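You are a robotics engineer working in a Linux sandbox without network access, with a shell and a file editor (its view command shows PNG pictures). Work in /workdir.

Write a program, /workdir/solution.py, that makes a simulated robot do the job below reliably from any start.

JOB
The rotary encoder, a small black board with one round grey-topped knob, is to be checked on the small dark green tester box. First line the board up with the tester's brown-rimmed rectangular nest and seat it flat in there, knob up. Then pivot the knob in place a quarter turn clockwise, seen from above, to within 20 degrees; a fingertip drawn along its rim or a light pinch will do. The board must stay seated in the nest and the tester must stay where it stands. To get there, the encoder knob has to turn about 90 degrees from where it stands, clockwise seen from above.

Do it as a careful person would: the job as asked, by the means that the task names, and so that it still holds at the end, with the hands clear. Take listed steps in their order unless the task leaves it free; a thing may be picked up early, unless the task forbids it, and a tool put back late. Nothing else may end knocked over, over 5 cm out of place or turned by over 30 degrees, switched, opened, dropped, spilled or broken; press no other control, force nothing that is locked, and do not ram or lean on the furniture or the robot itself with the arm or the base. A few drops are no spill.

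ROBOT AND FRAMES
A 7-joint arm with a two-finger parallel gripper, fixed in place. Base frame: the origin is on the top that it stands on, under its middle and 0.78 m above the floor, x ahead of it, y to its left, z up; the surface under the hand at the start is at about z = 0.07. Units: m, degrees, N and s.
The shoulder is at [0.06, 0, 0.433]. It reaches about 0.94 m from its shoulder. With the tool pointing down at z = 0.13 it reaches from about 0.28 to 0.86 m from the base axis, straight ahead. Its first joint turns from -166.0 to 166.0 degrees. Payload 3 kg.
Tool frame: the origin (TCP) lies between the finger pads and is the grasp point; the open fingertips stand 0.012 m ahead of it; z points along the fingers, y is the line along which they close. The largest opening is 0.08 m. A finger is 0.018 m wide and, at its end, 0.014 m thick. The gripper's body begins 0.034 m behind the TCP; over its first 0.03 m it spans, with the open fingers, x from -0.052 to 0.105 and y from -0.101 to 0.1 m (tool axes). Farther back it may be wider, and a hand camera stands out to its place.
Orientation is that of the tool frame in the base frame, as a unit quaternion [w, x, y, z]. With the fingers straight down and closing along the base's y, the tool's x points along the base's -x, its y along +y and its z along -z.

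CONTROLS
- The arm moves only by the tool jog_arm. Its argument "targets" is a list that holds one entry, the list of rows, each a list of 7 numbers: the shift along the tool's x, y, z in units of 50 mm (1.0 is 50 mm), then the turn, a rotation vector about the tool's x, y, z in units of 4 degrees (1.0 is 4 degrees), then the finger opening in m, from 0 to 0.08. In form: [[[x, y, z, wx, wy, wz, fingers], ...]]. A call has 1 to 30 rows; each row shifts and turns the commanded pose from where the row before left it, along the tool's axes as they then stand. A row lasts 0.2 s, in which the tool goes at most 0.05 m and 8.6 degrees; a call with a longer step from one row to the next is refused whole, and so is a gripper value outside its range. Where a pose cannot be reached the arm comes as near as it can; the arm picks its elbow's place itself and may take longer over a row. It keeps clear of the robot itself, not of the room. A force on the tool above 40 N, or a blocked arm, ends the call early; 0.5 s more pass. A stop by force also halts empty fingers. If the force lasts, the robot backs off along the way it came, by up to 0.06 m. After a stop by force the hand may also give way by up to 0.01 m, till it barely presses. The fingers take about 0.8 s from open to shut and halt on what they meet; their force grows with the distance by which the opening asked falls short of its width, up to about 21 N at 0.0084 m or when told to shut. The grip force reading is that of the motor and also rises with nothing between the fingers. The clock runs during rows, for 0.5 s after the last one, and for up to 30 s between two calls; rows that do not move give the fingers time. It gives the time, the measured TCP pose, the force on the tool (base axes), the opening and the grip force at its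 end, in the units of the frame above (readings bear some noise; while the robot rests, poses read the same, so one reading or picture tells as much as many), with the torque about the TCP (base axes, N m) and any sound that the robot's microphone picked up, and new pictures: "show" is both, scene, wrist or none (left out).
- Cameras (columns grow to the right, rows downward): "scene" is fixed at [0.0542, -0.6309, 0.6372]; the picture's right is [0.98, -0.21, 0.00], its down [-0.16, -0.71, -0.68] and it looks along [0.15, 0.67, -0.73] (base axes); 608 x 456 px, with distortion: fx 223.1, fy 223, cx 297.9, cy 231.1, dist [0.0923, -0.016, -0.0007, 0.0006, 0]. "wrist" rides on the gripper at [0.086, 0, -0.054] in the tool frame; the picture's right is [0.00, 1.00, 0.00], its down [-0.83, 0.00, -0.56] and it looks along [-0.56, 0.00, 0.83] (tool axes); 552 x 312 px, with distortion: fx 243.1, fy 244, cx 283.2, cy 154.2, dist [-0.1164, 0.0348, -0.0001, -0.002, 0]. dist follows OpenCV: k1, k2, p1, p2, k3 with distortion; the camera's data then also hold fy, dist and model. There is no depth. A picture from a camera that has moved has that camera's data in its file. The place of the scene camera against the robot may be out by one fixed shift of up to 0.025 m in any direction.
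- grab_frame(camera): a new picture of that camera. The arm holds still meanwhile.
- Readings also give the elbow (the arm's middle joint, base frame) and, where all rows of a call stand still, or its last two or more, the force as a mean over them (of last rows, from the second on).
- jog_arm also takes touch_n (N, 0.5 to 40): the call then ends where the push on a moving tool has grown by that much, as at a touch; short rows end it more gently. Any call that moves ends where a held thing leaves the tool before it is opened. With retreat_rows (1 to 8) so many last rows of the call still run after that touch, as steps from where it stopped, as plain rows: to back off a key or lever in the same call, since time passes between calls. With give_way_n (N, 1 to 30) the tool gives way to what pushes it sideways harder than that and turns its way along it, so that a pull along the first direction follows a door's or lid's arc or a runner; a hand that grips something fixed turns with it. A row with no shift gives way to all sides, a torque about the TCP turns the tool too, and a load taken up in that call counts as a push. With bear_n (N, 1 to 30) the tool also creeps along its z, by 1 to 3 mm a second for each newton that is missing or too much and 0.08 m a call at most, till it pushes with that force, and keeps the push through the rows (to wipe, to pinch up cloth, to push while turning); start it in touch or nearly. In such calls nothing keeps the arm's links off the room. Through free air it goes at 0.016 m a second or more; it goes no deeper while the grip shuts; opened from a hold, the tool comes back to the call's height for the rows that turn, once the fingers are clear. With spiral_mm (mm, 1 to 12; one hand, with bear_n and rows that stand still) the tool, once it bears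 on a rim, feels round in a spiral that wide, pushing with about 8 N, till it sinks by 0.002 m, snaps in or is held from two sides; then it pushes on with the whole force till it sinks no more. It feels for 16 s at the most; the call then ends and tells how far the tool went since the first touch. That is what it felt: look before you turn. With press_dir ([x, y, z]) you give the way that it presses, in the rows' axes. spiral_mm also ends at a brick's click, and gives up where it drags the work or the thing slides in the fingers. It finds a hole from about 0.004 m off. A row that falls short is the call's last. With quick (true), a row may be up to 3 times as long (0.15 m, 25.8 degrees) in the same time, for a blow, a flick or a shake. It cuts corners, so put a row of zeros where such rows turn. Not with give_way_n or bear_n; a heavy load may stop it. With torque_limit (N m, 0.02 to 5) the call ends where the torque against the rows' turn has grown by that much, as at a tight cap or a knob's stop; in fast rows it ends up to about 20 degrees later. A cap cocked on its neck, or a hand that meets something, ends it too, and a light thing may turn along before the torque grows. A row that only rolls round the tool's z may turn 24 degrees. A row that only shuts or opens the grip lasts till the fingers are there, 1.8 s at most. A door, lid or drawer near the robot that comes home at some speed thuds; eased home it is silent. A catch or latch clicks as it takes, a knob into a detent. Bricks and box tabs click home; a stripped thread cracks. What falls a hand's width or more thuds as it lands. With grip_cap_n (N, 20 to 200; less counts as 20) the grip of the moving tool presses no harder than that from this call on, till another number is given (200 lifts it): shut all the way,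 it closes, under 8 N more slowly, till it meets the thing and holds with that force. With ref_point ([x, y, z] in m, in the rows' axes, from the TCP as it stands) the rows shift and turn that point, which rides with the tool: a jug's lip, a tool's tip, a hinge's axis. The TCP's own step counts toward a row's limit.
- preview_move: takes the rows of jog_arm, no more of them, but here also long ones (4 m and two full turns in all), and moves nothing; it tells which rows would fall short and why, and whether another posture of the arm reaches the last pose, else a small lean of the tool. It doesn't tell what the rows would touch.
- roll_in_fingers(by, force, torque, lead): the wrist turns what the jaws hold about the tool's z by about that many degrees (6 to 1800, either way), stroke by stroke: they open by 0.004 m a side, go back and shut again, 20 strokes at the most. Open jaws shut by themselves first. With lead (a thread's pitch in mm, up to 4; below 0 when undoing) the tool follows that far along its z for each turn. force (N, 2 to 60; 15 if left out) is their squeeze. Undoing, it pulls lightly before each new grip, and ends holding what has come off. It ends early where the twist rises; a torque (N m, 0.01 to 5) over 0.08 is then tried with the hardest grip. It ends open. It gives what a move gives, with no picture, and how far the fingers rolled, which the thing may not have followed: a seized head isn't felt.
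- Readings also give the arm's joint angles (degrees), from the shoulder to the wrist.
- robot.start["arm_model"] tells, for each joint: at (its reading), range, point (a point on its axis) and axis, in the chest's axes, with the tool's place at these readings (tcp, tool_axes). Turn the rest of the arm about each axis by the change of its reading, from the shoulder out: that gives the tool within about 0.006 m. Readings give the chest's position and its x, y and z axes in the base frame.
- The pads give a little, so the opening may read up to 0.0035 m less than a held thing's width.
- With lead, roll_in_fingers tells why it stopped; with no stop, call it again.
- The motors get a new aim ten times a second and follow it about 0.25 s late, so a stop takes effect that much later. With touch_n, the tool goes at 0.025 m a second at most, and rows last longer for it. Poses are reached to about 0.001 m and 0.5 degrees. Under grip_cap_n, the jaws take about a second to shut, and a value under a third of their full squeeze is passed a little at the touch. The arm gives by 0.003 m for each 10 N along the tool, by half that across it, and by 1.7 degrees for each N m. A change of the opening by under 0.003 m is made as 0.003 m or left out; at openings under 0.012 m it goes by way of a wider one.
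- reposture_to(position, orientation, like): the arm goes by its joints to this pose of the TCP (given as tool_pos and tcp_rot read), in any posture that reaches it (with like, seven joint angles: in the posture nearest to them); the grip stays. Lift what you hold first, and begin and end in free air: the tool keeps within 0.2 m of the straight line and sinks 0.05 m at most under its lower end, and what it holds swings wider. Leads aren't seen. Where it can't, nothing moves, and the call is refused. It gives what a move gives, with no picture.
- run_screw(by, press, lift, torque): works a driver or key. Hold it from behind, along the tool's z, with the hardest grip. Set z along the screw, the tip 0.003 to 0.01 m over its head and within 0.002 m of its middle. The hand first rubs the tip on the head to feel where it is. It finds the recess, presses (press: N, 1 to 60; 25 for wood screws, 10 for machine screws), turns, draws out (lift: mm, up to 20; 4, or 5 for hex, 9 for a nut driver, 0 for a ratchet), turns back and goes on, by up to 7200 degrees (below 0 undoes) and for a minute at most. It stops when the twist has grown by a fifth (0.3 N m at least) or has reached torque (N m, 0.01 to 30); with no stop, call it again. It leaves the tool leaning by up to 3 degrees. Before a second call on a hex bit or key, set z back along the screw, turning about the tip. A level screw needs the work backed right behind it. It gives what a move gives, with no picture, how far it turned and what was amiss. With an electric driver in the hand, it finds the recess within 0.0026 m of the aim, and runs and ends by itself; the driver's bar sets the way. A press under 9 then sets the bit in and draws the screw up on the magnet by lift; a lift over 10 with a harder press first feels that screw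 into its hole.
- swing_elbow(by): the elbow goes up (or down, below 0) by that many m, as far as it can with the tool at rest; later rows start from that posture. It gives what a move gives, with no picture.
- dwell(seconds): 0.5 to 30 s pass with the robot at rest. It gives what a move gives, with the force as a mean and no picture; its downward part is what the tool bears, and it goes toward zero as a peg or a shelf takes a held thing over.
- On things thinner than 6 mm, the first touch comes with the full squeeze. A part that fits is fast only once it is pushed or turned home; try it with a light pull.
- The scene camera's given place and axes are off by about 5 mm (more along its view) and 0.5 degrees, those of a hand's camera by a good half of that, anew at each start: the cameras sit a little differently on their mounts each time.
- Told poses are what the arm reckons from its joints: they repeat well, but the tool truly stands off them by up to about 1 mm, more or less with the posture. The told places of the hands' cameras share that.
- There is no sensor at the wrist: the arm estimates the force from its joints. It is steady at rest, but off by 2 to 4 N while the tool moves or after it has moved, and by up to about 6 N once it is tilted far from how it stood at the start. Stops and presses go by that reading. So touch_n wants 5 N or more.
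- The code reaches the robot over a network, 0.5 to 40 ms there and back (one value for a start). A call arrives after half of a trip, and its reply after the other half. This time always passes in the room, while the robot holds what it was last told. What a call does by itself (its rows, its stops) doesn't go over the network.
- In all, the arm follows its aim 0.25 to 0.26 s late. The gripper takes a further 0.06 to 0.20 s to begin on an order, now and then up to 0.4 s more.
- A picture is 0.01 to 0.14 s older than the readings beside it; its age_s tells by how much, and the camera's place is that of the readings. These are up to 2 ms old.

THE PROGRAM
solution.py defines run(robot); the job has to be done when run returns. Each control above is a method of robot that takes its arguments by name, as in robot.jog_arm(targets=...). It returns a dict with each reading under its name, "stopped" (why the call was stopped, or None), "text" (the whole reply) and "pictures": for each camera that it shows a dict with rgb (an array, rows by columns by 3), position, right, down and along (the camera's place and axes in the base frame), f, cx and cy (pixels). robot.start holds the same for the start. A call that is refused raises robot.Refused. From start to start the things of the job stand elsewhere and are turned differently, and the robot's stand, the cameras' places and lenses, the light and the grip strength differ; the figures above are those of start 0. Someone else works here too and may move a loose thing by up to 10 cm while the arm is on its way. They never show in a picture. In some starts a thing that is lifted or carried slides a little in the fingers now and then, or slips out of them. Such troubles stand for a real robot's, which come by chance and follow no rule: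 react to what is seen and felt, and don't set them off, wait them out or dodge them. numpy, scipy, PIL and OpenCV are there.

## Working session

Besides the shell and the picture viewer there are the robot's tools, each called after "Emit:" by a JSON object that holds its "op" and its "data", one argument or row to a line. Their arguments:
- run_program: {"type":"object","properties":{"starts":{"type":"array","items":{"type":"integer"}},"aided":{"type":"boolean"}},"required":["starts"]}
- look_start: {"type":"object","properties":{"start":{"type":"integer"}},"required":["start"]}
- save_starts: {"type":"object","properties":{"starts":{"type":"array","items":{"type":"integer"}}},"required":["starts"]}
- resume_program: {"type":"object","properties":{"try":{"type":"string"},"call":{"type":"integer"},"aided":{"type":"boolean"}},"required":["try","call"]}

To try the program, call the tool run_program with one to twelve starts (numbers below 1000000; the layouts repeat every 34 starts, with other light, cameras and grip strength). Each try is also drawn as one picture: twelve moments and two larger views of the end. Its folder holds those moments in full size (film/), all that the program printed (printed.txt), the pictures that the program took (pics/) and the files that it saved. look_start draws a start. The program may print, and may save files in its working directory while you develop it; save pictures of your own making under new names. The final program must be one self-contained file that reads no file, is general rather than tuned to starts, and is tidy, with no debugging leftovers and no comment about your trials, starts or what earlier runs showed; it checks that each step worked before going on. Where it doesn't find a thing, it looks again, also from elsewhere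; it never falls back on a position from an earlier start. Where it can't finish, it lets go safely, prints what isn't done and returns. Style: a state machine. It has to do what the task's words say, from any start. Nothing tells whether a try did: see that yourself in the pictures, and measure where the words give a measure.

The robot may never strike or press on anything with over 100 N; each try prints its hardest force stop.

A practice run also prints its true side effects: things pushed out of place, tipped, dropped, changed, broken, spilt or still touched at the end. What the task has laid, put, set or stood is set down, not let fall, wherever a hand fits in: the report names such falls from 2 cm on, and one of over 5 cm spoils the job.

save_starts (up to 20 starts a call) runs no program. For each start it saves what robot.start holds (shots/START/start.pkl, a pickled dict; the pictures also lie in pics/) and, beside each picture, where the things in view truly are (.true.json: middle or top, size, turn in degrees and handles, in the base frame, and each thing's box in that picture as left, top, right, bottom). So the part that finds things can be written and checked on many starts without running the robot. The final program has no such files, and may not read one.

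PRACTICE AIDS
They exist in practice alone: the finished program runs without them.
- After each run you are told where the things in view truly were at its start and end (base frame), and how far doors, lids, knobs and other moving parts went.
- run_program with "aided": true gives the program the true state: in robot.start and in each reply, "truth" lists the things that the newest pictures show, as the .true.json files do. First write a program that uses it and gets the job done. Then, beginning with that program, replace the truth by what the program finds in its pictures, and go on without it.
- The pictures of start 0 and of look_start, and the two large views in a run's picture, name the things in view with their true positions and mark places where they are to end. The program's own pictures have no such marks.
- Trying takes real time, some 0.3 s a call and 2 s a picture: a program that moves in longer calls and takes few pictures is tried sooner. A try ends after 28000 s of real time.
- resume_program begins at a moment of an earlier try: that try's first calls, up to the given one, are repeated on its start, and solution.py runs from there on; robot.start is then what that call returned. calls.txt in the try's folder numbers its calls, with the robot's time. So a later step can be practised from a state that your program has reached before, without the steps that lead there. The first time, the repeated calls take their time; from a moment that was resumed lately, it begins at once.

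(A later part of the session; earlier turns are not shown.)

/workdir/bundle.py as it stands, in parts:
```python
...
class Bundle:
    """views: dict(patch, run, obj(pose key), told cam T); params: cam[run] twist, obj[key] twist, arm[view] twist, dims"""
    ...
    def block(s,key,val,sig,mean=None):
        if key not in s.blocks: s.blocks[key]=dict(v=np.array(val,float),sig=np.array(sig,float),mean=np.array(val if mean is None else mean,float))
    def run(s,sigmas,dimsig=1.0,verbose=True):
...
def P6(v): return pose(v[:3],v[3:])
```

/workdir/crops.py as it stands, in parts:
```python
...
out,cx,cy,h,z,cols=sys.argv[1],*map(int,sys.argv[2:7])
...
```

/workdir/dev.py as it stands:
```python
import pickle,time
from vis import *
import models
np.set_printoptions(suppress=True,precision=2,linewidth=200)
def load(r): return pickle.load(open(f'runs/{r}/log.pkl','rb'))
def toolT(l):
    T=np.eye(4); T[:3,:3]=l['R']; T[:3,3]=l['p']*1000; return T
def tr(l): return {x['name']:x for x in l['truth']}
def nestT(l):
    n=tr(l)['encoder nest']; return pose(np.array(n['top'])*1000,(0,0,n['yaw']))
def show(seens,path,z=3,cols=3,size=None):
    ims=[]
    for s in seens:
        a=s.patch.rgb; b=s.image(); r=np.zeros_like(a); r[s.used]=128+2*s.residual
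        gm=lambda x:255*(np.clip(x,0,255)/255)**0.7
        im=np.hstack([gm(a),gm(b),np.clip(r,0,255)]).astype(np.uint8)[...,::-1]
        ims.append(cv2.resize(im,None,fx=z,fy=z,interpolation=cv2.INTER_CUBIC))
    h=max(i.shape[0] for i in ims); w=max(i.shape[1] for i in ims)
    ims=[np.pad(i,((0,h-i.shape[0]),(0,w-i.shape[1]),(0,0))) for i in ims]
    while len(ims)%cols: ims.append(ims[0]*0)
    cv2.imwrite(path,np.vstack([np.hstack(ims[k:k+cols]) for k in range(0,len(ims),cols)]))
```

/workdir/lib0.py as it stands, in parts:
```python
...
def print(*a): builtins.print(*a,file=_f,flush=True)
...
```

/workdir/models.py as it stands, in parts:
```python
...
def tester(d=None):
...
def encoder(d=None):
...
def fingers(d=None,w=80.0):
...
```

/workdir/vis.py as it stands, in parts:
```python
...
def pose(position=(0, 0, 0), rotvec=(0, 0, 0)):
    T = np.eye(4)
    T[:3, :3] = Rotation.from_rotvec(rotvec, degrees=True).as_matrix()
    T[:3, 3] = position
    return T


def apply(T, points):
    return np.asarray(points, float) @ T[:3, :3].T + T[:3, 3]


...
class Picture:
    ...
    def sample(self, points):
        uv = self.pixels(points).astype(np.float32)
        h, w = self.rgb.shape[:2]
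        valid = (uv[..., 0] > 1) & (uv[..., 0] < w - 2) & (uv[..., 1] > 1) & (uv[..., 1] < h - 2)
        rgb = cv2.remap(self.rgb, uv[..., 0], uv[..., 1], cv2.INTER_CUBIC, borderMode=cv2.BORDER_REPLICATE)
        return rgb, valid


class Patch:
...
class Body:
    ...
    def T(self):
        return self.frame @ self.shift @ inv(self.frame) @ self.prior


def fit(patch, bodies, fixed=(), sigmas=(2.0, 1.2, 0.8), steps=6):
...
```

```bash
cd /workdir && cat bundle.py && cat t2.py && cat t4.py && cat lib0.py && cat solution.py && cat td.json ed.json; ls fd.json
```

```text
from dev import *
import json
class Bundle:
    """views: dict(patch, run, obj(pose key), told cam T); params: cam[run] twist, obj[key] twist, arm[view] twist, dims"""
    def __init__(s,make,dims,free):
        s.make,s.dims,s.free=make,dims,free; s.blocks={}; s.views=[]
    def block(s,key,val,sig,mean=None):
        if key not in s.blocks: s.blocks[key]=dict(v=np.array(val,float),sig=np.array(sig,float),mean=np.array(val if mean is None else mean,float))
    def run(s,sigmas,dimsig=1.0,verbose=True):
        keys=list(s.blocks); off={k:6*i for i,k in enumerate(keys)}; n0=6*len(keys); D=len(s.free); N=n0+D
        for sigma in sigmas:
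            H=np.zeros((N,N)); g=np.zeros(N); errs=[]; s.seens=[]
            cache={}
            def mods(arg):
                if arg not in cache:
                    M=s.make(s.dims,*arg); alt=[]
                    for k in s.free: alt.append([s.make({**s.dims,k:s.dims[k]+e},*arg) for e in (0.2,-0.2)])
                    cache[arg]=(M,alt)
                return cache[arg]
            for v in s.views:
                M,alt=mods(v.get('arg',()))
                val={k:s.blocks[k]['v'] for k in v['keys']}
                T=v['fn'](val); p=v['patch']; fixed=v.get('fixed',[])
                c=Comparison(p,[(M,T)]+fixed,sigma*v.get('sg',1)); sl=c.slopes([T]); s.seens.append(c)
                ex=[]
                for a,b in alt:
                    if a.names!=M.names or b.names!=M.names: ex.append(np.zeros_like(sl[:,0])); continue
                    ims=[]
                    for m in (a,b):
                        lab,_=p.draw([(m,T)]+fixed); col=np.c_[c.colours,np.arange(len(c.colours))==0].astype(np.float32)[lab]
                        col=cv2.resize(col,(p.w,p.h),interpolation=cv2.INTER_AREA); ims.append(col)
                    d=blur(ims[0]-ims[1],c.sigma)/0.4
                    ex.append((d[...,:3]+d[...,3:]*c.ground)[c.used])
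                if D: sl=np.concatenate([sl,np.stack(ex,1)],1)
                Hv,gv=c.equations(sl)
                C=np.zeros((6+D,N)); C[6:,n0:]=np.eye(D)
                for k in v['keys']:
                    for i in range(6):
                        e=np.zeros(6); e[i]=0.01
                        C[:6,off[k]+i]=twist(inv(T)@v['fn']({**val,k:val[k]+e}))/0.01
                H+=C.T@Hv@C; g+=C.T@gv; errs.append(np.log1p(c.error/15**2).mean())
            for k in keys:
                b=s.blocks[k]; i=np.arange(6)+off[k]; H[i,i]+=b['sig']**-2.; g[i]-=(b['v']-b['mean'])/b['sig']**2
            i=np.arange(n0,N); H[i,i]+=dimsig**-2*4
            x=np.linalg.solve(H,g)
            for k in keys: s.blocks[k]['v']=s.blocks[k]['v']+x[off[k]:off[k]+6]
            for j,k in enumerate(s.free): s.dims[k]=round(float(s.dims[k]+np.clip(x[n0+j],-0.6,0.6)),3)
            if verbose: print(sigma,round(np.mean(errs),4),np.abs(x[:n0]).max().round(2),np.abs(x[n0:]).max().round(2) if D else '',flush=True)
def P6(v): return pose(v[:3],v[3:])
from bundle import *
B=Bundle(models.tester,models.TD,[k for k in models.TD]); M=models.tester()
init={'006_start1':[1.7,2,-2,0,0,0],'006_start5':[0,0,0,0,0,0],'006_start9':[2.8,-3,6.5,0,0,0],'003_start0':[0,0,0,0,0,0]}
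for r in init:
  for i,l in enumerate(load(r)):
    if l['tag'] not in('T','n_top','n_0','n_90'): continue
    pic=Picture(l['pic']); T=nestT(l); tool=toolT(l)
    B.block(('cam',r),init[r],[5,5,5,.5,.5,.5],[0]*6); B.block(('obj',r),[0]*6,[1,1,.3,.02,.02,.5]); B.block(('arm',r,i),[0]*6,[.3,.3,.3,.05,.05,.05])
    def fn(val,r=r,i=i,T=T,tool=tool,told=pic.T):
        cam=tool@P6(val['arm',r,i])@inv(tool)@told@P6(val['cam',r])
        return told@inv(cam)@T@P6(val['obj',r])
    B.views.append(dict(patch=Patch(pic,apply(T,M.points),14),keys=[('cam',r),('obj',r),('arm',r,i)],fn=fn))
free=B.free; B.free=[]; B.run([4,4,3,3,2,2,1.5,1.5]); B.free=free
B.run([1.2,1.0,0.8,0.8,0.7,0.7,0.7])
print(B.dims); json.dump(B.dims,open('td.json','w'))
for k,b in B.blocks.items(): print(k,b['v'])
pickle.dump({k:b['v'] for k,b in B.blocks.items()},open('tb.pkl','wb'))
show(B.seens[0:24:6]+B.seens[3:4],'view/z.png',2,1)
from bundle import *
tb=pickle.load(open('tb.pkl','rb'))
B=Bundle(models.encoder,models.ED,[k for k in models.ED]); M=models.encoder()
for r in ('006_start1','006_start5','006_start9','003_start0'):
  L=load(r)
  for i,l in enumerate(L):
    if l['tag'] not in('E','e_lo','e_0','e_90','e_180','e_45'): continue
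    t=tr(l)
    if r=='006_start1' and t['encoder knob']['centre'][0]<0.266: continue
    pic=Picture(l['pic']); tool=toolT(l)
    T=pose([*(np.array(t['encoder knob']['centre'][:2])*1000),70],(0,0,t['rotary encoder']['yaw']))
    B.block(('cam',r),tb['cam',r],[.2,.2,.2,.1,.1,.1]); B.block(('obj',r),[0]*6,[1,1,.3,.02,.02,.5]); B.block(('arm',r,i),[0]*6,[.3,.3,.3,.05,.05,.05])
    def fn(val,r=r,i=i,T=T,tool=tool,told=pic.T):
        cam=tool@P6(val['arm',r,i])@inv(tool)@told@P6(val['cam',r])
        return told@inv(cam)@T@P6(val['obj',r])
    keys=[('cam',r),('obj',r),('arm',r,i)]
    B.views.append(dict(patch=Patch(pic,apply(fn({k:B.blocks[k]['v'] for k in keys}),M.points),12),keys=keys,fn=fn))
free=B.free; B.free=[]; B.run([2,2,1.5,1.5]); B.free=free
B.run([1.5,1.2,1.0,0.9,0.8,0.8,0.7,0.7,0.7,0.7,0.7,0.7])
print(B.dims); json.dump(B.dims,open('ed.json','w'))
for k,b in B.blocks.items():
    if k[0]!='arm': print(k,b['v'])
print(np.std([b['v'] for k,b in B.blocks.items() if k[0]=='arm'],0))
show(B.seens[0:24:3],'view/z.png',4,2)
import numpy as np, pickle, math, builtins
_f=open('dbg.txt','w')
def print(*a): builtins.print(*a,file=_f,flush=True)
from scipy.spatial.transform import Rotation as Rot
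def Rq(q): return Rot.from_quat([q[1],q[2],q[3],q[0]]).as_matrix()
def down(yaw,pitch=0):
    c,s=math.cos(math.radians(yaw)),math.sin(math.radians(yaw))
    R=np.array([[-c,-s,0],[-s,c,0],[0,0,-1.]]).T
    return R@Rot.from_euler('y',pitch,degrees=True).as_matrix()
def wrap(a): return (a+180)%360-180
def az(p): return math.degrees(math.atan2(p[1],p[0]))
class Arm:
    def __init__(s,robot):
        s.r=robot; s.last=robot.start; s.open=0.08; s.log=[]; s.yaw=0; s.pitch=0
        s.cp=s.p; s.cR=s.R
    @property
    def p(s): return np.array(s.last['tool_pos'])
    @property
    def R(s): return Rq(s.last['tcp_rot'])
    def go(s,p,yaw=None,pitch=0,step=0.04,turn=7.0,**kw):
        yaw=s.yaw if yaw is None else yaw
        p=np.array(p,float); p0,R0=s.cp,s.cR
        n=max(1,int(math.ceil(max(np.linalg.norm(p-p0)/step,math.hypot(yaw-s.yaw,pitch-s.pitch)/turn))))
        rows=[]; pp,RR=p0,R0
        for i in range(1,n+1):
            t=i/n; pi=p0+(p-p0)*t; Ri=down(s.yaw+(yaw-s.yaw)*t,s.pitch+(pitch-s.pitch)*t)
            rows.append([float(v) for v in [*(RR.T@(pi-pp)/0.05),*(np.degrees(Rot.from_matrix(RR.T@Ri).as_rotvec())/4),s.open]])
            pp,RR=pi,Ri
        s.yaw,s.pitch=yaw,pitch; s.cp,s.cR=pp,RR
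        for k in range(0,len(rows),30):
            s.last=s.r.jog_arm(targets=[rows[k:k+30]],**kw)
            if s.last['stopped']:
                print('STOP',s.last['stopped']); s.cp,s.cR=s.p,s.R; break
        s.brief()
        return s.last
    def brief(s):
        l=s.last
        print(' t',l['time_s'],'err',((s.p-s.cp)*1e3).round(1),np.degrees(Rot.from_matrix(s.cR.T@s.R).as_rotvec()).round(2),'F',l['wrist_force'],l['ft_torque'],'w',l['gripper_width'],l['grip_force'],'q',l['joint angles'],'el',l['elbow'],{k:v for k,v in l.items() if k not in ('stopped', 'text', 'time_s', 'tool_pos', 'tcp_rot', 'wrist_force', 'ft_torque', 'gripper_width', 'grip_force', 'joint angles', 'elbow', "joints allow a turn about the tool's z of", 'chest position', 'chest axes','truth','pictures')})
    def grip(s,w,n=1,**kw):
        s.open=w
        s.last=s.r.jog_arm(targets=[[[0,0,0,0,0,0,w]]*n],**kw); s.brief(); return s.last
    def snap(s,tag,cam='wrist'):
        r=s.r.grab_frame(camera=cam)
        s.log.append(dict(tag=tag,pic=r['pictures'][cam],p=s.p,R=s.R,truth=r.get('truth'),last={k:v for k,v in s.last.items() if k not in('pictures','truth')},keys=list(r.keys())))
        if r.get('truth'):
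            T=things(r)
            e=T.get('rotary encoder',{});k=T.get('encoder knob',{});n=T.get('encoder nest',{})
            print(tag,'tcp',s.p,'yaw',round(s.yaw,1),'enc',e.get('centre'),e.get('yaw'),e.get('tilt'),'knob',k.get('centre'),k.get('now'),'nest',n.get('top'),n.get('yaw'))
        return r
    def save(s): pickle.dump(s.log,open('log.pkl','wb'))
def things(r):
    return {x['name']:x for x in r['truth']}
import numpy as np, pickle, math, builtins
_f=open('dbg.txt','w')
def print(*a): builtins.print(*a,file=_f,flush=True)
from scipy.spatial.transform import Rotation as Rot
def Rq(q): return Rot.from_quat([q[1],q[2],q[3],q[0]]).as_matrix()
def down(yaw,pitch=0):
    c,s=math.cos(math.radians(yaw)),math.sin(math.radians(yaw))
    R=np.array([[-c,-s,0],[-s,c,0],[0,0,-1.]]).T
    return R@Rot.from_euler('y',pitch,degrees=True).as_matrix()
def wrap(a): return (a+180)%360-180
def az(p): return math.degrees(math.atan2(p[1],p[0]))
class Arm:
    def __init__(s,robot):
        s.r=robot; s.last=robot.start; s.open=0.08; s.log=[]; s.yaw=0; s.pitch=0
        s.cp=s.p; s.cR=s.R
    @property
    def p(s): return np.array(s.last['tool_pos'])
    @property
    def R(s): return Rq(s.last['tcp_rot'])
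    def go(s,p,yaw=None,pitch=0,step=0.04,turn=7.0,**kw):
        yaw=s.yaw if yaw is None else yaw
        p=np.array(p,float); p0,R0=s.cp,s.cR
        n=max(1,int(math.ceil(max(np.linalg.norm(p-p0)/step,math.hypot(yaw-s.yaw,pitch-s.pitch)/turn))))
        rows=[]; pp,RR=p0,R0
        for i in range(1,n+1):
            t=i/n; pi=p0+(p-p0)*t; Ri=down(s.yaw+(yaw-s.yaw)*t,s.pitch+(pitch-s.pitch)*t)
            rows.append([float(v) for v in [*(RR.T@(pi-pp)/0.05),*(np.degrees(Rot.from_matrix(RR.T@Ri).as_rotvec())/4),s.open]])
            pp,RR=pi,Ri
        s.yaw,s.pitch=yaw,pitch; s.cp,s.cR=pp,RR
        for k in range(0,len(rows),30):
            s.last=s.r.jog_arm(targets=[rows[k:k+30]],**kw)
            if s.last['stopped']:
                print('STOP',s.last['stopped']); s.cp,s.cR=s.p,s.R; break
        s.brief()
        return s.last
    def brief(s):
        l=s.last
        print(' t',l['time_s'],'err',((s.p-s.cp)*1e3).round(1),np.degrees(Rot.from_matrix(s.cR.T@s.R).as_rotvec()).round(2),'F',l['wrist_force'],l['ft_torque'],'w',l['gripper_width'],l['grip_force'],'q',l['joint angles'],'el',l['elbow'],{k:v for k,v in l.items() if k not in ('stopped', 'text', 'time_s', 'tool_pos', 'tcp_rot', 'wrist_force', 'ft_torque', 'gripper_width', 'grip_force', 'joint angles', 'elbow', "joints allow a turn about the tool's z of", 'chest position', 'chest axes','truth','pictures')})
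    def grip(s,w,n=1,**kw):
        s.open=w
        s.last=s.r.jog_arm(targets=[[[0,0,0,0,0,0,w]]*n],**kw); s.brief(); return s.last
    def snap(s,tag,cam='wrist'):
        r=s.r.grab_frame(camera=cam)
        s.log.append(dict(tag=tag,pic=r['pictures'][cam],p=s.p,R=s.R,truth=r.get('truth'),last={k:v for k,v in s.last.items() if k not in('pictures','truth')},keys=list(r.keys())))
        if r.get('truth'):
            T=things(r)
            e=T.get('rotary encoder',{});k=T.get('encoder knob',{});n=T.get('encoder nest',{})
            print(tag,'tcp',s.p,'yaw',round(s.yaw,1),'enc',e.get('centre'),e.get('yaw'),e.get('tilt'),'knob',k.get('centre'),k.get('now'),'nest',n.get('top'),n.get('yaw'))
        return r
    def save(s): pickle.dump(s.log,open('log.pkl','wb'))
def things(r):
    return {x['name']:x for x in r['truth']}
def run(robot):
    a=Arm(robot)
    try: job(robot,a)
    finally: a.save()
def job(robot,a):
    T=things(robot.start)
    def camview(tag,target,yaw,pitch,dist):
        R=down(yaw,pitch)
        al=R@np.array([-0.5628,0,0.8266])
        p=target-al*dist-R@np.array([0.086,0,-0.054])
        a.go(p,yaw,pitch); T.update(things(a.snap(tag)))
    def K(): return np.array(T['encoder knob']['centre'])
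    n=np.array(T['encoder nest']['top']); ny=T['encoder nest']['yaw']
    a.go([n[0],n[1],0.25],ny); T.update(things(a.snap('over')))
    for d in (-60,-15,30,75,120,165):
        camview('T',n+[0,0,0.005],az(n)+d,0,0.125)
    camview('T',n,az(n)+10,25,0.15)
    a.go([n[0],n[1],0.2],az(n)); T.update(things(a.snap('T')))
    k=K(); a.go([k[0],k[1],0.2],az(k)); T.update(things(a.snap('Ehi')))
    for d in (-60,-15,30,75,120,165):
        k=K(); a.go([k[0],k[1],0.118],az(k)+d); T.update(things(a.snap('E')))
    k=K(); camview('E',k,az(k)+10,30,0.125)
    a.go([k[0],k[1],0.2],az(k)+10); T.update(things(a.snap('Ehi')))
    for it in range(4):
        e=np.array(T['rotary encoder']['centre']); ey=T['rotary encoder']['yaw']
        best=None
        for rel in (0,180,90,-90):
            for k1 in (-360,0,360):
                for k2 in (-360,0,360):
                    y1=ey+rel+k1; y2=ny+rel+k2
                    c=max(abs(y1-az(e)-45),abs(y2-az(n)-45))+(0 if rel in(0,180) else 40)
                    if best is None or c<best[0]: best=(c,rel,y1,y2)
        _,rel,y1,y2=best; print(best)
        k=K(); a.open=0.05
        a.go([k[0],k[1],0.16],y1); T.update(things(a.snap('e_hi')))
        if np.linalg.norm(K()-k)>0.0015: robot.dwell(seconds=1); T.update(things(a.snap('e_hi'))); continue
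        a.go([k[0],k[1],0.12],y1); T.update(things(a.snap('e_lo')))
        if np.linalg.norm(K()-k)>0.0015: a.go(a.cp+[0,0,0.04]); T.update(things(a.snap('e_hi'))); continue
        a.go([k[0],k[1],0.099],y1,step=0.01); T.update(things(a.snap('pre')))
        if np.linalg.norm(K()-k)>0.0015: a.go(a.cp+[0,0,0.06]); T.update(things(a.snap('e_hi'))); continue
        break
    a.grip(0.0); a.snap('grip'); zg=a.p[2]
    a.go([k[0],k[1],0.135],step=0.01); a.snap('lift')
    n=np.array(T['encoder nest']['top'])
    c,s=math.cos(math.radians(ny)),math.sin(math.radians(ny))
    off=np.array([[c,-s],[s,c]])@np.array([-0.0003,-0.003])
    t=n[:2]+off
    a.go([t[0],t[1],0.145],y2,step=0.02); T.update(things(a.snap('hover')))
    if a.last['gripper_width']<0.005:
        a.grip(0.08); a.go([a.cp[0],a.cp[1],0.25]); a.snap('lost'); a.snap('lost','scene'); return
    n=np.array(T['encoder nest']['top']); t=n[:2]+off
    a.go([t[0],t[1],0.128],step=0.01); a.snap('hover2')
    print('fine')
    for ax in range(3):
        for sg in (1,1,1,1,-1,-1,-1,-1):
            d=np.zeros(3); d[ax]=0.0003*sg
            a.go(a.cp+d); print('   cmd',a.cp.round(5),'p',a.p)
    a.go([t[0],t[1],zg+0.0205],step=0.002,touch_n=5); a.snap('down')
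    a.grip(0.03); a.snap('open')
    a.go(a.cp+[0,0,0.025],step=0.01); T.update(things(a.snap('seated')))
    k=K()
    y3=az(k)+140
    a.go(a.cp,y3); a.snap('seated2')
    a.go([k[0],k[1],0.119],step=0.01)
    a.grip(0.012); a.snap('pinch')
    for i in range(9):
        a.go(a.cp,a.yaw-(21 if i==0 else 18),turn=4);a.grip(0.06);a.snap('cnt%d'%(i+1));a.grip(0.012)
    a.grip(0.06)
    a.go(a.cp+[0,0,0.025],step=0.01); a.snap('end')
    a.go(a.cp+[0,0,0.1])
{"ix": 10.574, "iy": 18.101, "ox": 13.544, "oy": 21.081, "rh": 5.777, "cx0": -17.308, "cx1": 60.969, "cy": 28.329, "cz": -0.939, "cr": 3.009, "px0": -15.414, "px1": 58.064, "py": 25.617, "bx": 1.24, "tz": -0.261, "gx": -2.156, "gy": 10.113, "gr": 0.949, "gz": 0.198, "foot": -16.51}{"bx0": -9.681, "bx1": 9.569, "by0": -13.703, "by1": 15.743, "bz0": -2.367, "bz1": 3.339, "line": 1.032, "gx": 6.32, "gy": 5.993, "gz": 6.422, "mx": 6.002, "my": 5.856, "mz": 8.886, "kr0": 6.881, "kr1": 7.266, "kz0": 14.416, "kz1": 29.253, "tr": 6.724, "tz": 30.305, "px": -2.036, "py0": 13.511, "py1": 20.193, "pz": 6.302, "pw": 0.408, "hy0": 12.439, "hy1": 15.165, "hz": 5.72, "rx": 7.236, "ry0": -6.488, "ry1": 8.371, "rr": 2.43, "rh": 0.861, "ly": -8.008, "lz": 3.928, "lp": 2.462, "br": 3.932}ls: cannot access 'fd.json': No such file or directory
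```

View /workdir/start0/pics/000_scene.png

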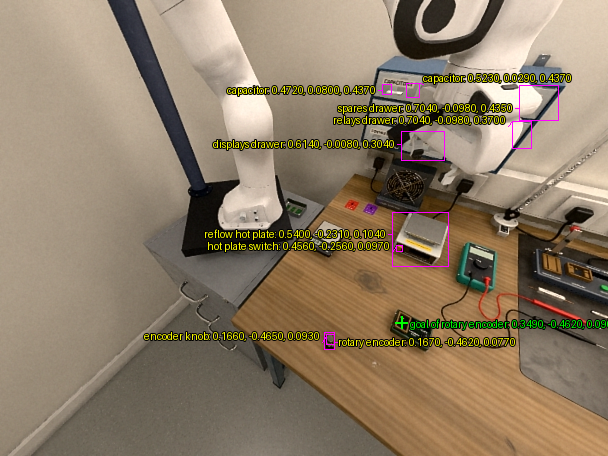

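```bash
cd /workdir && cat showlog.py crops.py mont.py && python -c "
from dev import *
L=load('006_start9')
ims=[]
for i,l in enumerate(L): print(i,l['tag'],l['last']['gripper_width'],end=' | ')
for t in ('e_hi','e_lo','grip','hover','hover2','down'):
    l=[x for x in L if x['tag']==t][-1]; ims.append(l['pic']['rgb'][...,::-1])
cv2.imwrite('view/z.png',np.vstack([np.hstack(ims[i:i+2]) for i in (0,2,4)]))
"
```

```text
import pickle,sys,cv2,numpy as np
L=pickle.load(open(sys.argv[1]+'/log.pkl','rb'))
ims=[]
for l in L:
    im=l['pic']['rgb'][:,:,::-1].copy()
    if im.shape[0]!=312: continue
    cv2.putText(im,l['tag'],(5,20),0,0.6,(0,255,255),2); ims.append(im)
while len(ims)%3: ims.append(ims[0]*0)
cv2.imwrite('view/log.png',np.vstack([np.hstack(ims[k:k+3]) for k in range(0,len(ims),3)]))
import pickle,sys,cv2,numpy as np
# crops.py out cx cy h size cols run:tag[,tag] ...
out,cx,cy,h,z,cols=sys.argv[1],*map(int,sys.argv[2:7])
ims=[]
for a in sys.argv[7:]:
    r,tags=a.split(':'); L=pickle.load(open(f'runs/{r}/log.pkl','rb'))
    for l in L:
        if l['tag'] in tags.split(','):
            c=cv2.getRectSubPix(np.ascontiguousarray(l['pic']['rgb'][:,:,::-1]),(2*h,2*h),(cx,cy))
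            c=cv2.resize((255*(c/255.)**0.7).astype(np.uint8),(z,z),interpolation=cv2.INTER_CUBIC)
            cv2.putText(c,r[-7:]+' '+l['tag'],(5,20),0,0.6,(0,255,255),2); ims.append(c)
while len(ims)%cols: ims.append(ims[0]*0)
cv2.imwrite(out,np.vstack([np.hstack(ims[k:k+cols]) for k in range(0,len(ims),cols)]))
import pickle,json,sys,numpy as np,cv2
ids=[int(a) for a in sys.argv[2:]]
ims=[]
for i in ids:
    s=pickle.load(open(f'shots/{i}/start.pkl','rb'))
    im=s['pictures']['scene']['rgb'][:,:,::-1].copy()
    cv2.putText(im,str(i),(5,20),0,0.7,(0,255,255),2)
    ims.append(im)
while len(ims)%3: ims.append(ims[0]*0)
cv2.imwrite(sys.argv[1],np.vstack([np.hstack(ims[k:k+3]) for k in range(0,len(ims),3)]))
0 over 0.08 | 1 T 0.08 | 2 T 0.08 | 3 T 0.08 | 4 T 0.08 | 5 T 0.08 | 6 T 0.08 | 7 T 0.08 | 8 T 0.08 | 9 Ehi 0.08 | 10 E 0.08 | 11 E 0.08 | 12 E 0.08 | 13 E 0.08 | 14 E 0.08 | 15 E 0.08 | 16 E 0.08 | 17 Ehi 0.08 | 18 e_hi 0.0499 | 19 e_lo 0.0499 | 20 pre 0.0499 | 21 grip 0.0139 | 22 lift 0.0139 | 23 hover 0.0139 | 24 hover2 0.0139 | 25 down 0.0139 | 26 open 0.0299 | 27 seated 0.0299 | 28 seated2 0.0299 | 29 pinch 0.0142 | 30 cnt1 0.0603 | 31 cnt2 0.0606 | 32 cnt3 0.0597 | 33 cnt4 0.0597 | 34 cnt5 0.0603 | 35 cnt6 0.0597 | 36 cnt7 0.0603 | 37 cnt8 0.0594 | 38 cnt9 0.0594 | 39 end 0.0597 | 
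```

View /workdir/view/z.png

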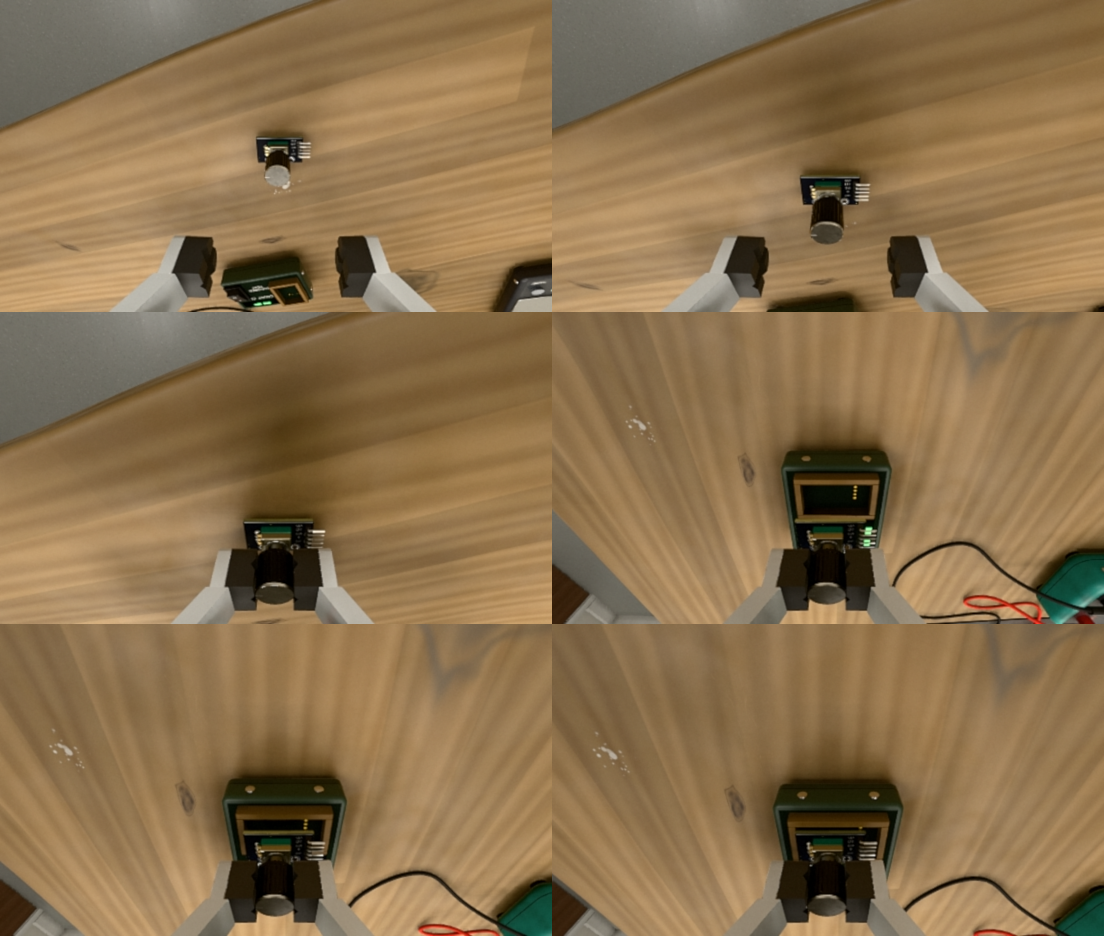

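```bash
cd /workdir && python - <<'E'
import json
d=json.load(open('ed.json')); d['bz0']=1.74; json.dump(d,open('ed.json','w'))
E
sed -i "s/\[k for k in models.ED\]/[k for k in models.ED if k!='bz0']/" t4.py
sed -i "s/    pic=Picture(l\['pic'\]); tool=toolT(l)/    if r=='006_start1' and not any(v['keys'][0][1]==r for v in B.views) and not globals().get('skipped'): skipped=1; continue\n    pic=Picture(l['pic']); tool=toolT(l)/" t4.py
time python t4.py
cat > t5.py <<'E'
from bundle import *
tb=pickle.load(open('tb.pkl','rb'))
import sys
B=Bundle(models.fingers,models.FD,[k for k in models.FD if k not in('yv','sz')])
for r in ('006_start1','006_start5','006_start9','003_start0'):
  L=load(r); seenw={}
  for i,l in enumerate(L):
    if l['pic']['rgb'].shape[0]!=312: continue
    w=l['last']['gripper_width']*1000
    if l['tag'] not in('E','Ehi','e_hi','e_lo','e_0','e_90','seated2','end'): continue
    seenw[round(w,-1)]=seenw.get(round(w,-1),0)+1
    if seenw[round(w,-1)]>2: continue
    pic=Picture(l['pic']); tool=toolT(l)
    B.block(('cam',r),tb['cam',r],[.3,.3,.5,.1,.1,.1])
    def fn(val,r=r,tool=tool,told=pic.T):
        cam=told@P6(val['cam',r])
        return told@inv(cam)@tool
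    keys=[('cam',r)]
    M=models.fingers(None,w)
    pts=M.points[M.points[:,2]>-25]
    B.views.append(dict(patch=Patch(pic,apply(fn({k:B.blocks[k]['v'] for k in keys}),pts),10),keys=keys,fn=fn,arg=(w,)))
    print(r,l['tag'],w)
B.run([2,2,1.5,1.5,1.2,1.0,0.9,0.8,0.8,0.7,0.7,0.7])
print(B.dims); json.dump(B.dims,open('fd.json','w'))
for k,b in B.blocks.items(): print(k,b['v'],b['v']-tb[k])
show(B.seens[0::4],'view/z.png',1.5,1)
E
time python t5.py
```

```text
2 0.643 0.85 
2 0.5544 0.82 
1.5 0.4737 0.5 
1.5 0.4413 0.23 
1.5 0.4362 0.17 0.56
1.2 0.4128 0.13 0.34
1.0 0.3668 0.1 0.12
0.9 0.3554 0.06 0.09
0.8 0.3481 0.06 0.09
0.8 0.3473 0.04 0.04
0.7 0.3678 0.04 0.05
0.7 0.3666 0.04 0.07
0.7 0.3654 0.04 0.06
0.7 0.3652 0.03 0.05
0.7 0.3645 0.04 0.07
0.7 0.3644 0.04 0.06
{'bx0': -10.328, 'bx1': 9.564, 'by0': -13.701, 'by1': 15.744, 'bz0': 1.74, 'bz1': 3.407, 'line': 1.714, 'gx': 6.325, 'gy': 5.982, 'gz': 6.432, 'mx': 5.949, 'my': 5.845, 'mz': 8.894, 'kr0': 6.867, 'kr1': 7.258, 'kz0': 14.386, 'kz1': 29.263, 'tr': 6.727, 'tz': 30.316, 'px': -2.05, 'py0': 13.552, 'py1': 20.167, 'pz': 6.633, 'pw': 0.297, 'hy0': 12.54, 'hy1': 15.215, 'hz': 5.877, 'rx': 7.215, 'ry0': -6.481, 'ry1': 8.369, 'rr': 2.433, 'rh': 0.835, 'ly': -8.03, 'lz': 3.909, 'lp': 2.457, 'br': 4.216}
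('cam', '006_start1') [ 0.99  1.18 -0.41 -0.65  0.15 -0.29]
('obj', '006_start1') [ 0.51 -1.49  0.08  0.    0.    0.42]
('cam', '006_start5') [ 2.49 -0.32 -3.11 -0.38  0.05 -0.18]
('obj', '006_start5') [-2.38 -0.68 -0.11 -0.01  0.    0.1 ]
('cam', '006_start9') [ 3.   -3.13  7.15 -0.11  0.11  0.01]
('obj', '006_start9') [0.38 0.59 0.35 0.01 0.01 0.43]
('cam', '003_start0') [-0.83  1.38 -2.45  0.12  0.08 -0.14]
('obj', '003_start0') [-0.34  0.91  0.22  0.    0.   -0.05]
[0.13 0.17 0.15 0.01 0.01 0.01]
006_start1 Ehi 80.10000000000001
006_start1 E 80.10000000000001
006_start1 e_hi 50.1
006_start1 e_lo 50.1
006_start1 seated2 29.7
006_start1 end 60.3
006_start5 Ehi 80.10000000000001
006_start5 E 80.10000000000001
006_start5 e_hi 50.1
006_start5 e_lo 50.1
006_start5 seated2 29.7
006_start5 end 59.9
006_start9 Ehi 80.0
006_start9 E 80.0
006_start9 e_hi 49.9
006_start9 e_lo 49.9
006_start9 seated2 29.9
006_start9 end 59.7
003_start0 e_0 80.0
003_start0 e_90 80.0
2 0.6538 1.17 0.9
2 0.6214 0.81 0.69
1.5 0.5588 0.52 0.35
1.5 0.5167 0.2 0.34
1.2 0.5038 0.18 0.29
1.0 0.4694 0.18 0.41
0.9 0.4554 0.13 0.2
0.8 0.4459 0.12 0.2
0.8 0.4398 0.09 0.13
0.7 0.4454 0.08 0.12
0.7 0.4432 0.06 0.14
0.7 0.4403 0.07 0.1
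{'xn': 7.028, 'xf': -8.123, 'zt': 9.784, 'zb': -6.773, 'yi': 0.568, 'yt': 10.488, 'yb': 9.562, 'ys': 8.136, 'yf': 7.886, 'ot': 13.988, 'ob': 16.599, 'sy': 21.548, 'sz': -24.0, 'yv': -0.5}
('cam', '006_start1') [ 1.9   1.4  -2.62 -0.64 -0.07 -0.19] [ 0.99  0.16 -2.15  0.03 -0.27  0.03]
('cam', '006_start5') [ 3.12  0.41 -5.07 -0.47 -0.17 -0.29] [ 0.64  0.94 -1.94 -0.07 -0.16 -0.09]
('cam', '006_start9') [ 1.57 -3.28  4.73 -0.36  0.47 -0.01] [-1.52 -0.36 -2.42 -0.28  0.34 -0.  ]
('cam', '003_start0') [-1.35  2.46 -4.1  -0.05 -0.06 -0.17] [-0.56  0.96 -1.62 -0.19 -0.14 -0.02]
real	1m14.910s
user	1m54.417s
sys	0m0.330s

real	1m59.440s
user	1m36.673s
sys	0m1.005s
```

View /workdir/view/z.png

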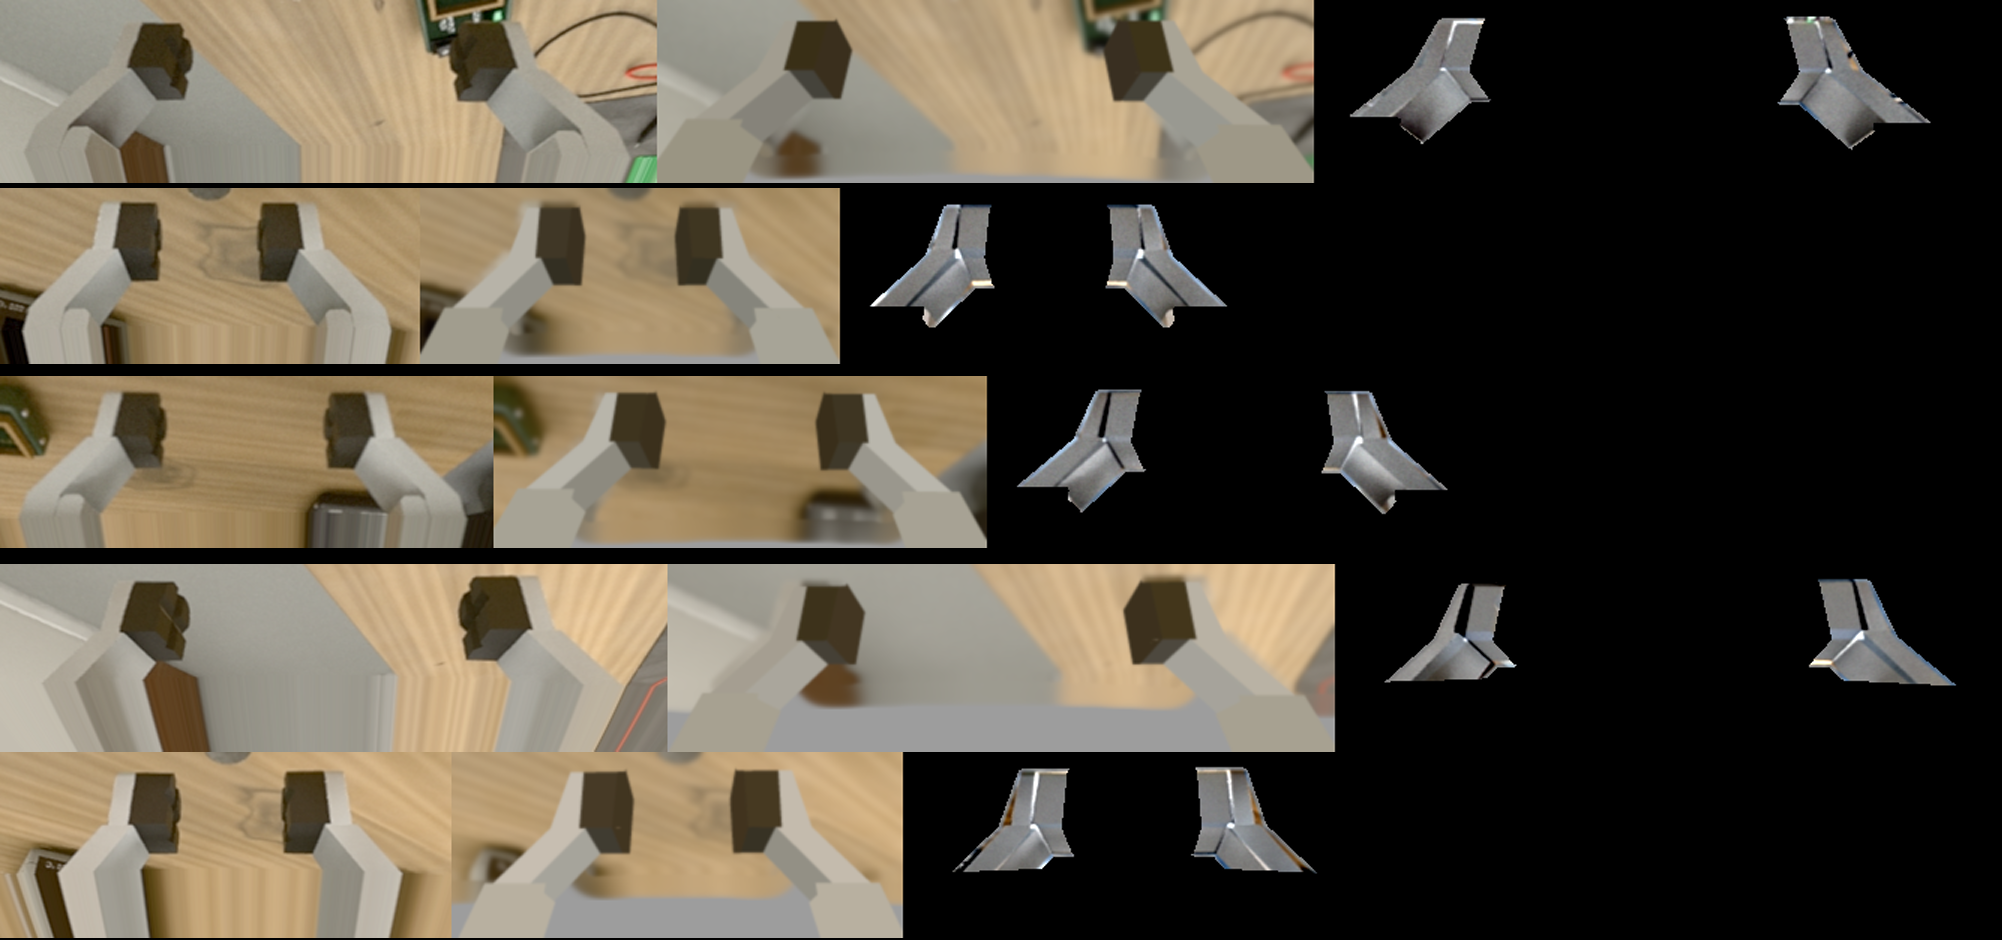

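```bash
cd /workdir && cat > t6.py <<'E'
from dev import *
from bundle import P6
tb=pickle.load(open('tb.pkl','rb')); M=models.tester(); E=models.encoder()
rows=[]
for r in ('006_start1','006_start9'):
  ims=[];caps=[]
  for l in load(r):
    if not(l['tag'] in('seated2','end') or l['tag'].startswith('cnt')): continue
    pic=Picture(l['pic']); pic.T=pic.T@P6(tb['cam',r]); T=nestT(l)@P6(tb['obj',r])
    b=Body(M,T,[2,2,.5,.1,.1,1]); e=Body(E,T@pose([0,-3,0]),[2,2,.5,.3,.3,3])
    p=Patch(pic,apply(T,M.points),10)
    fit(p,[b,e],[(models.fingers(None,l['last']['gripper_width']*1000),toolT(l))],sigmas=(1.2,0.8))
    x,y=np.meshgrid(np.arange(14,59,0.125),np.arange(27,3,-0.125))
    im,_=pic.sample(apply(b.T,np.stack([x,y,0*x],-1))); ims.append(np.clip(im,0,255).astype(np.uint8)[...,::-1].copy())
    cv2.putText(ims[-1],l['tag'],(5,185),0,0.6,(0,255,255),1)
  rows+=ims[:11]+[ims[0]*0]*(12-len(ims[:11]))
cv2.imwrite('view/z.png',np.vstack([np.hstack(rows[i:i+4]) for i in range(0,24,4)]))
E
python t6.py
```

```text
(no output)
```

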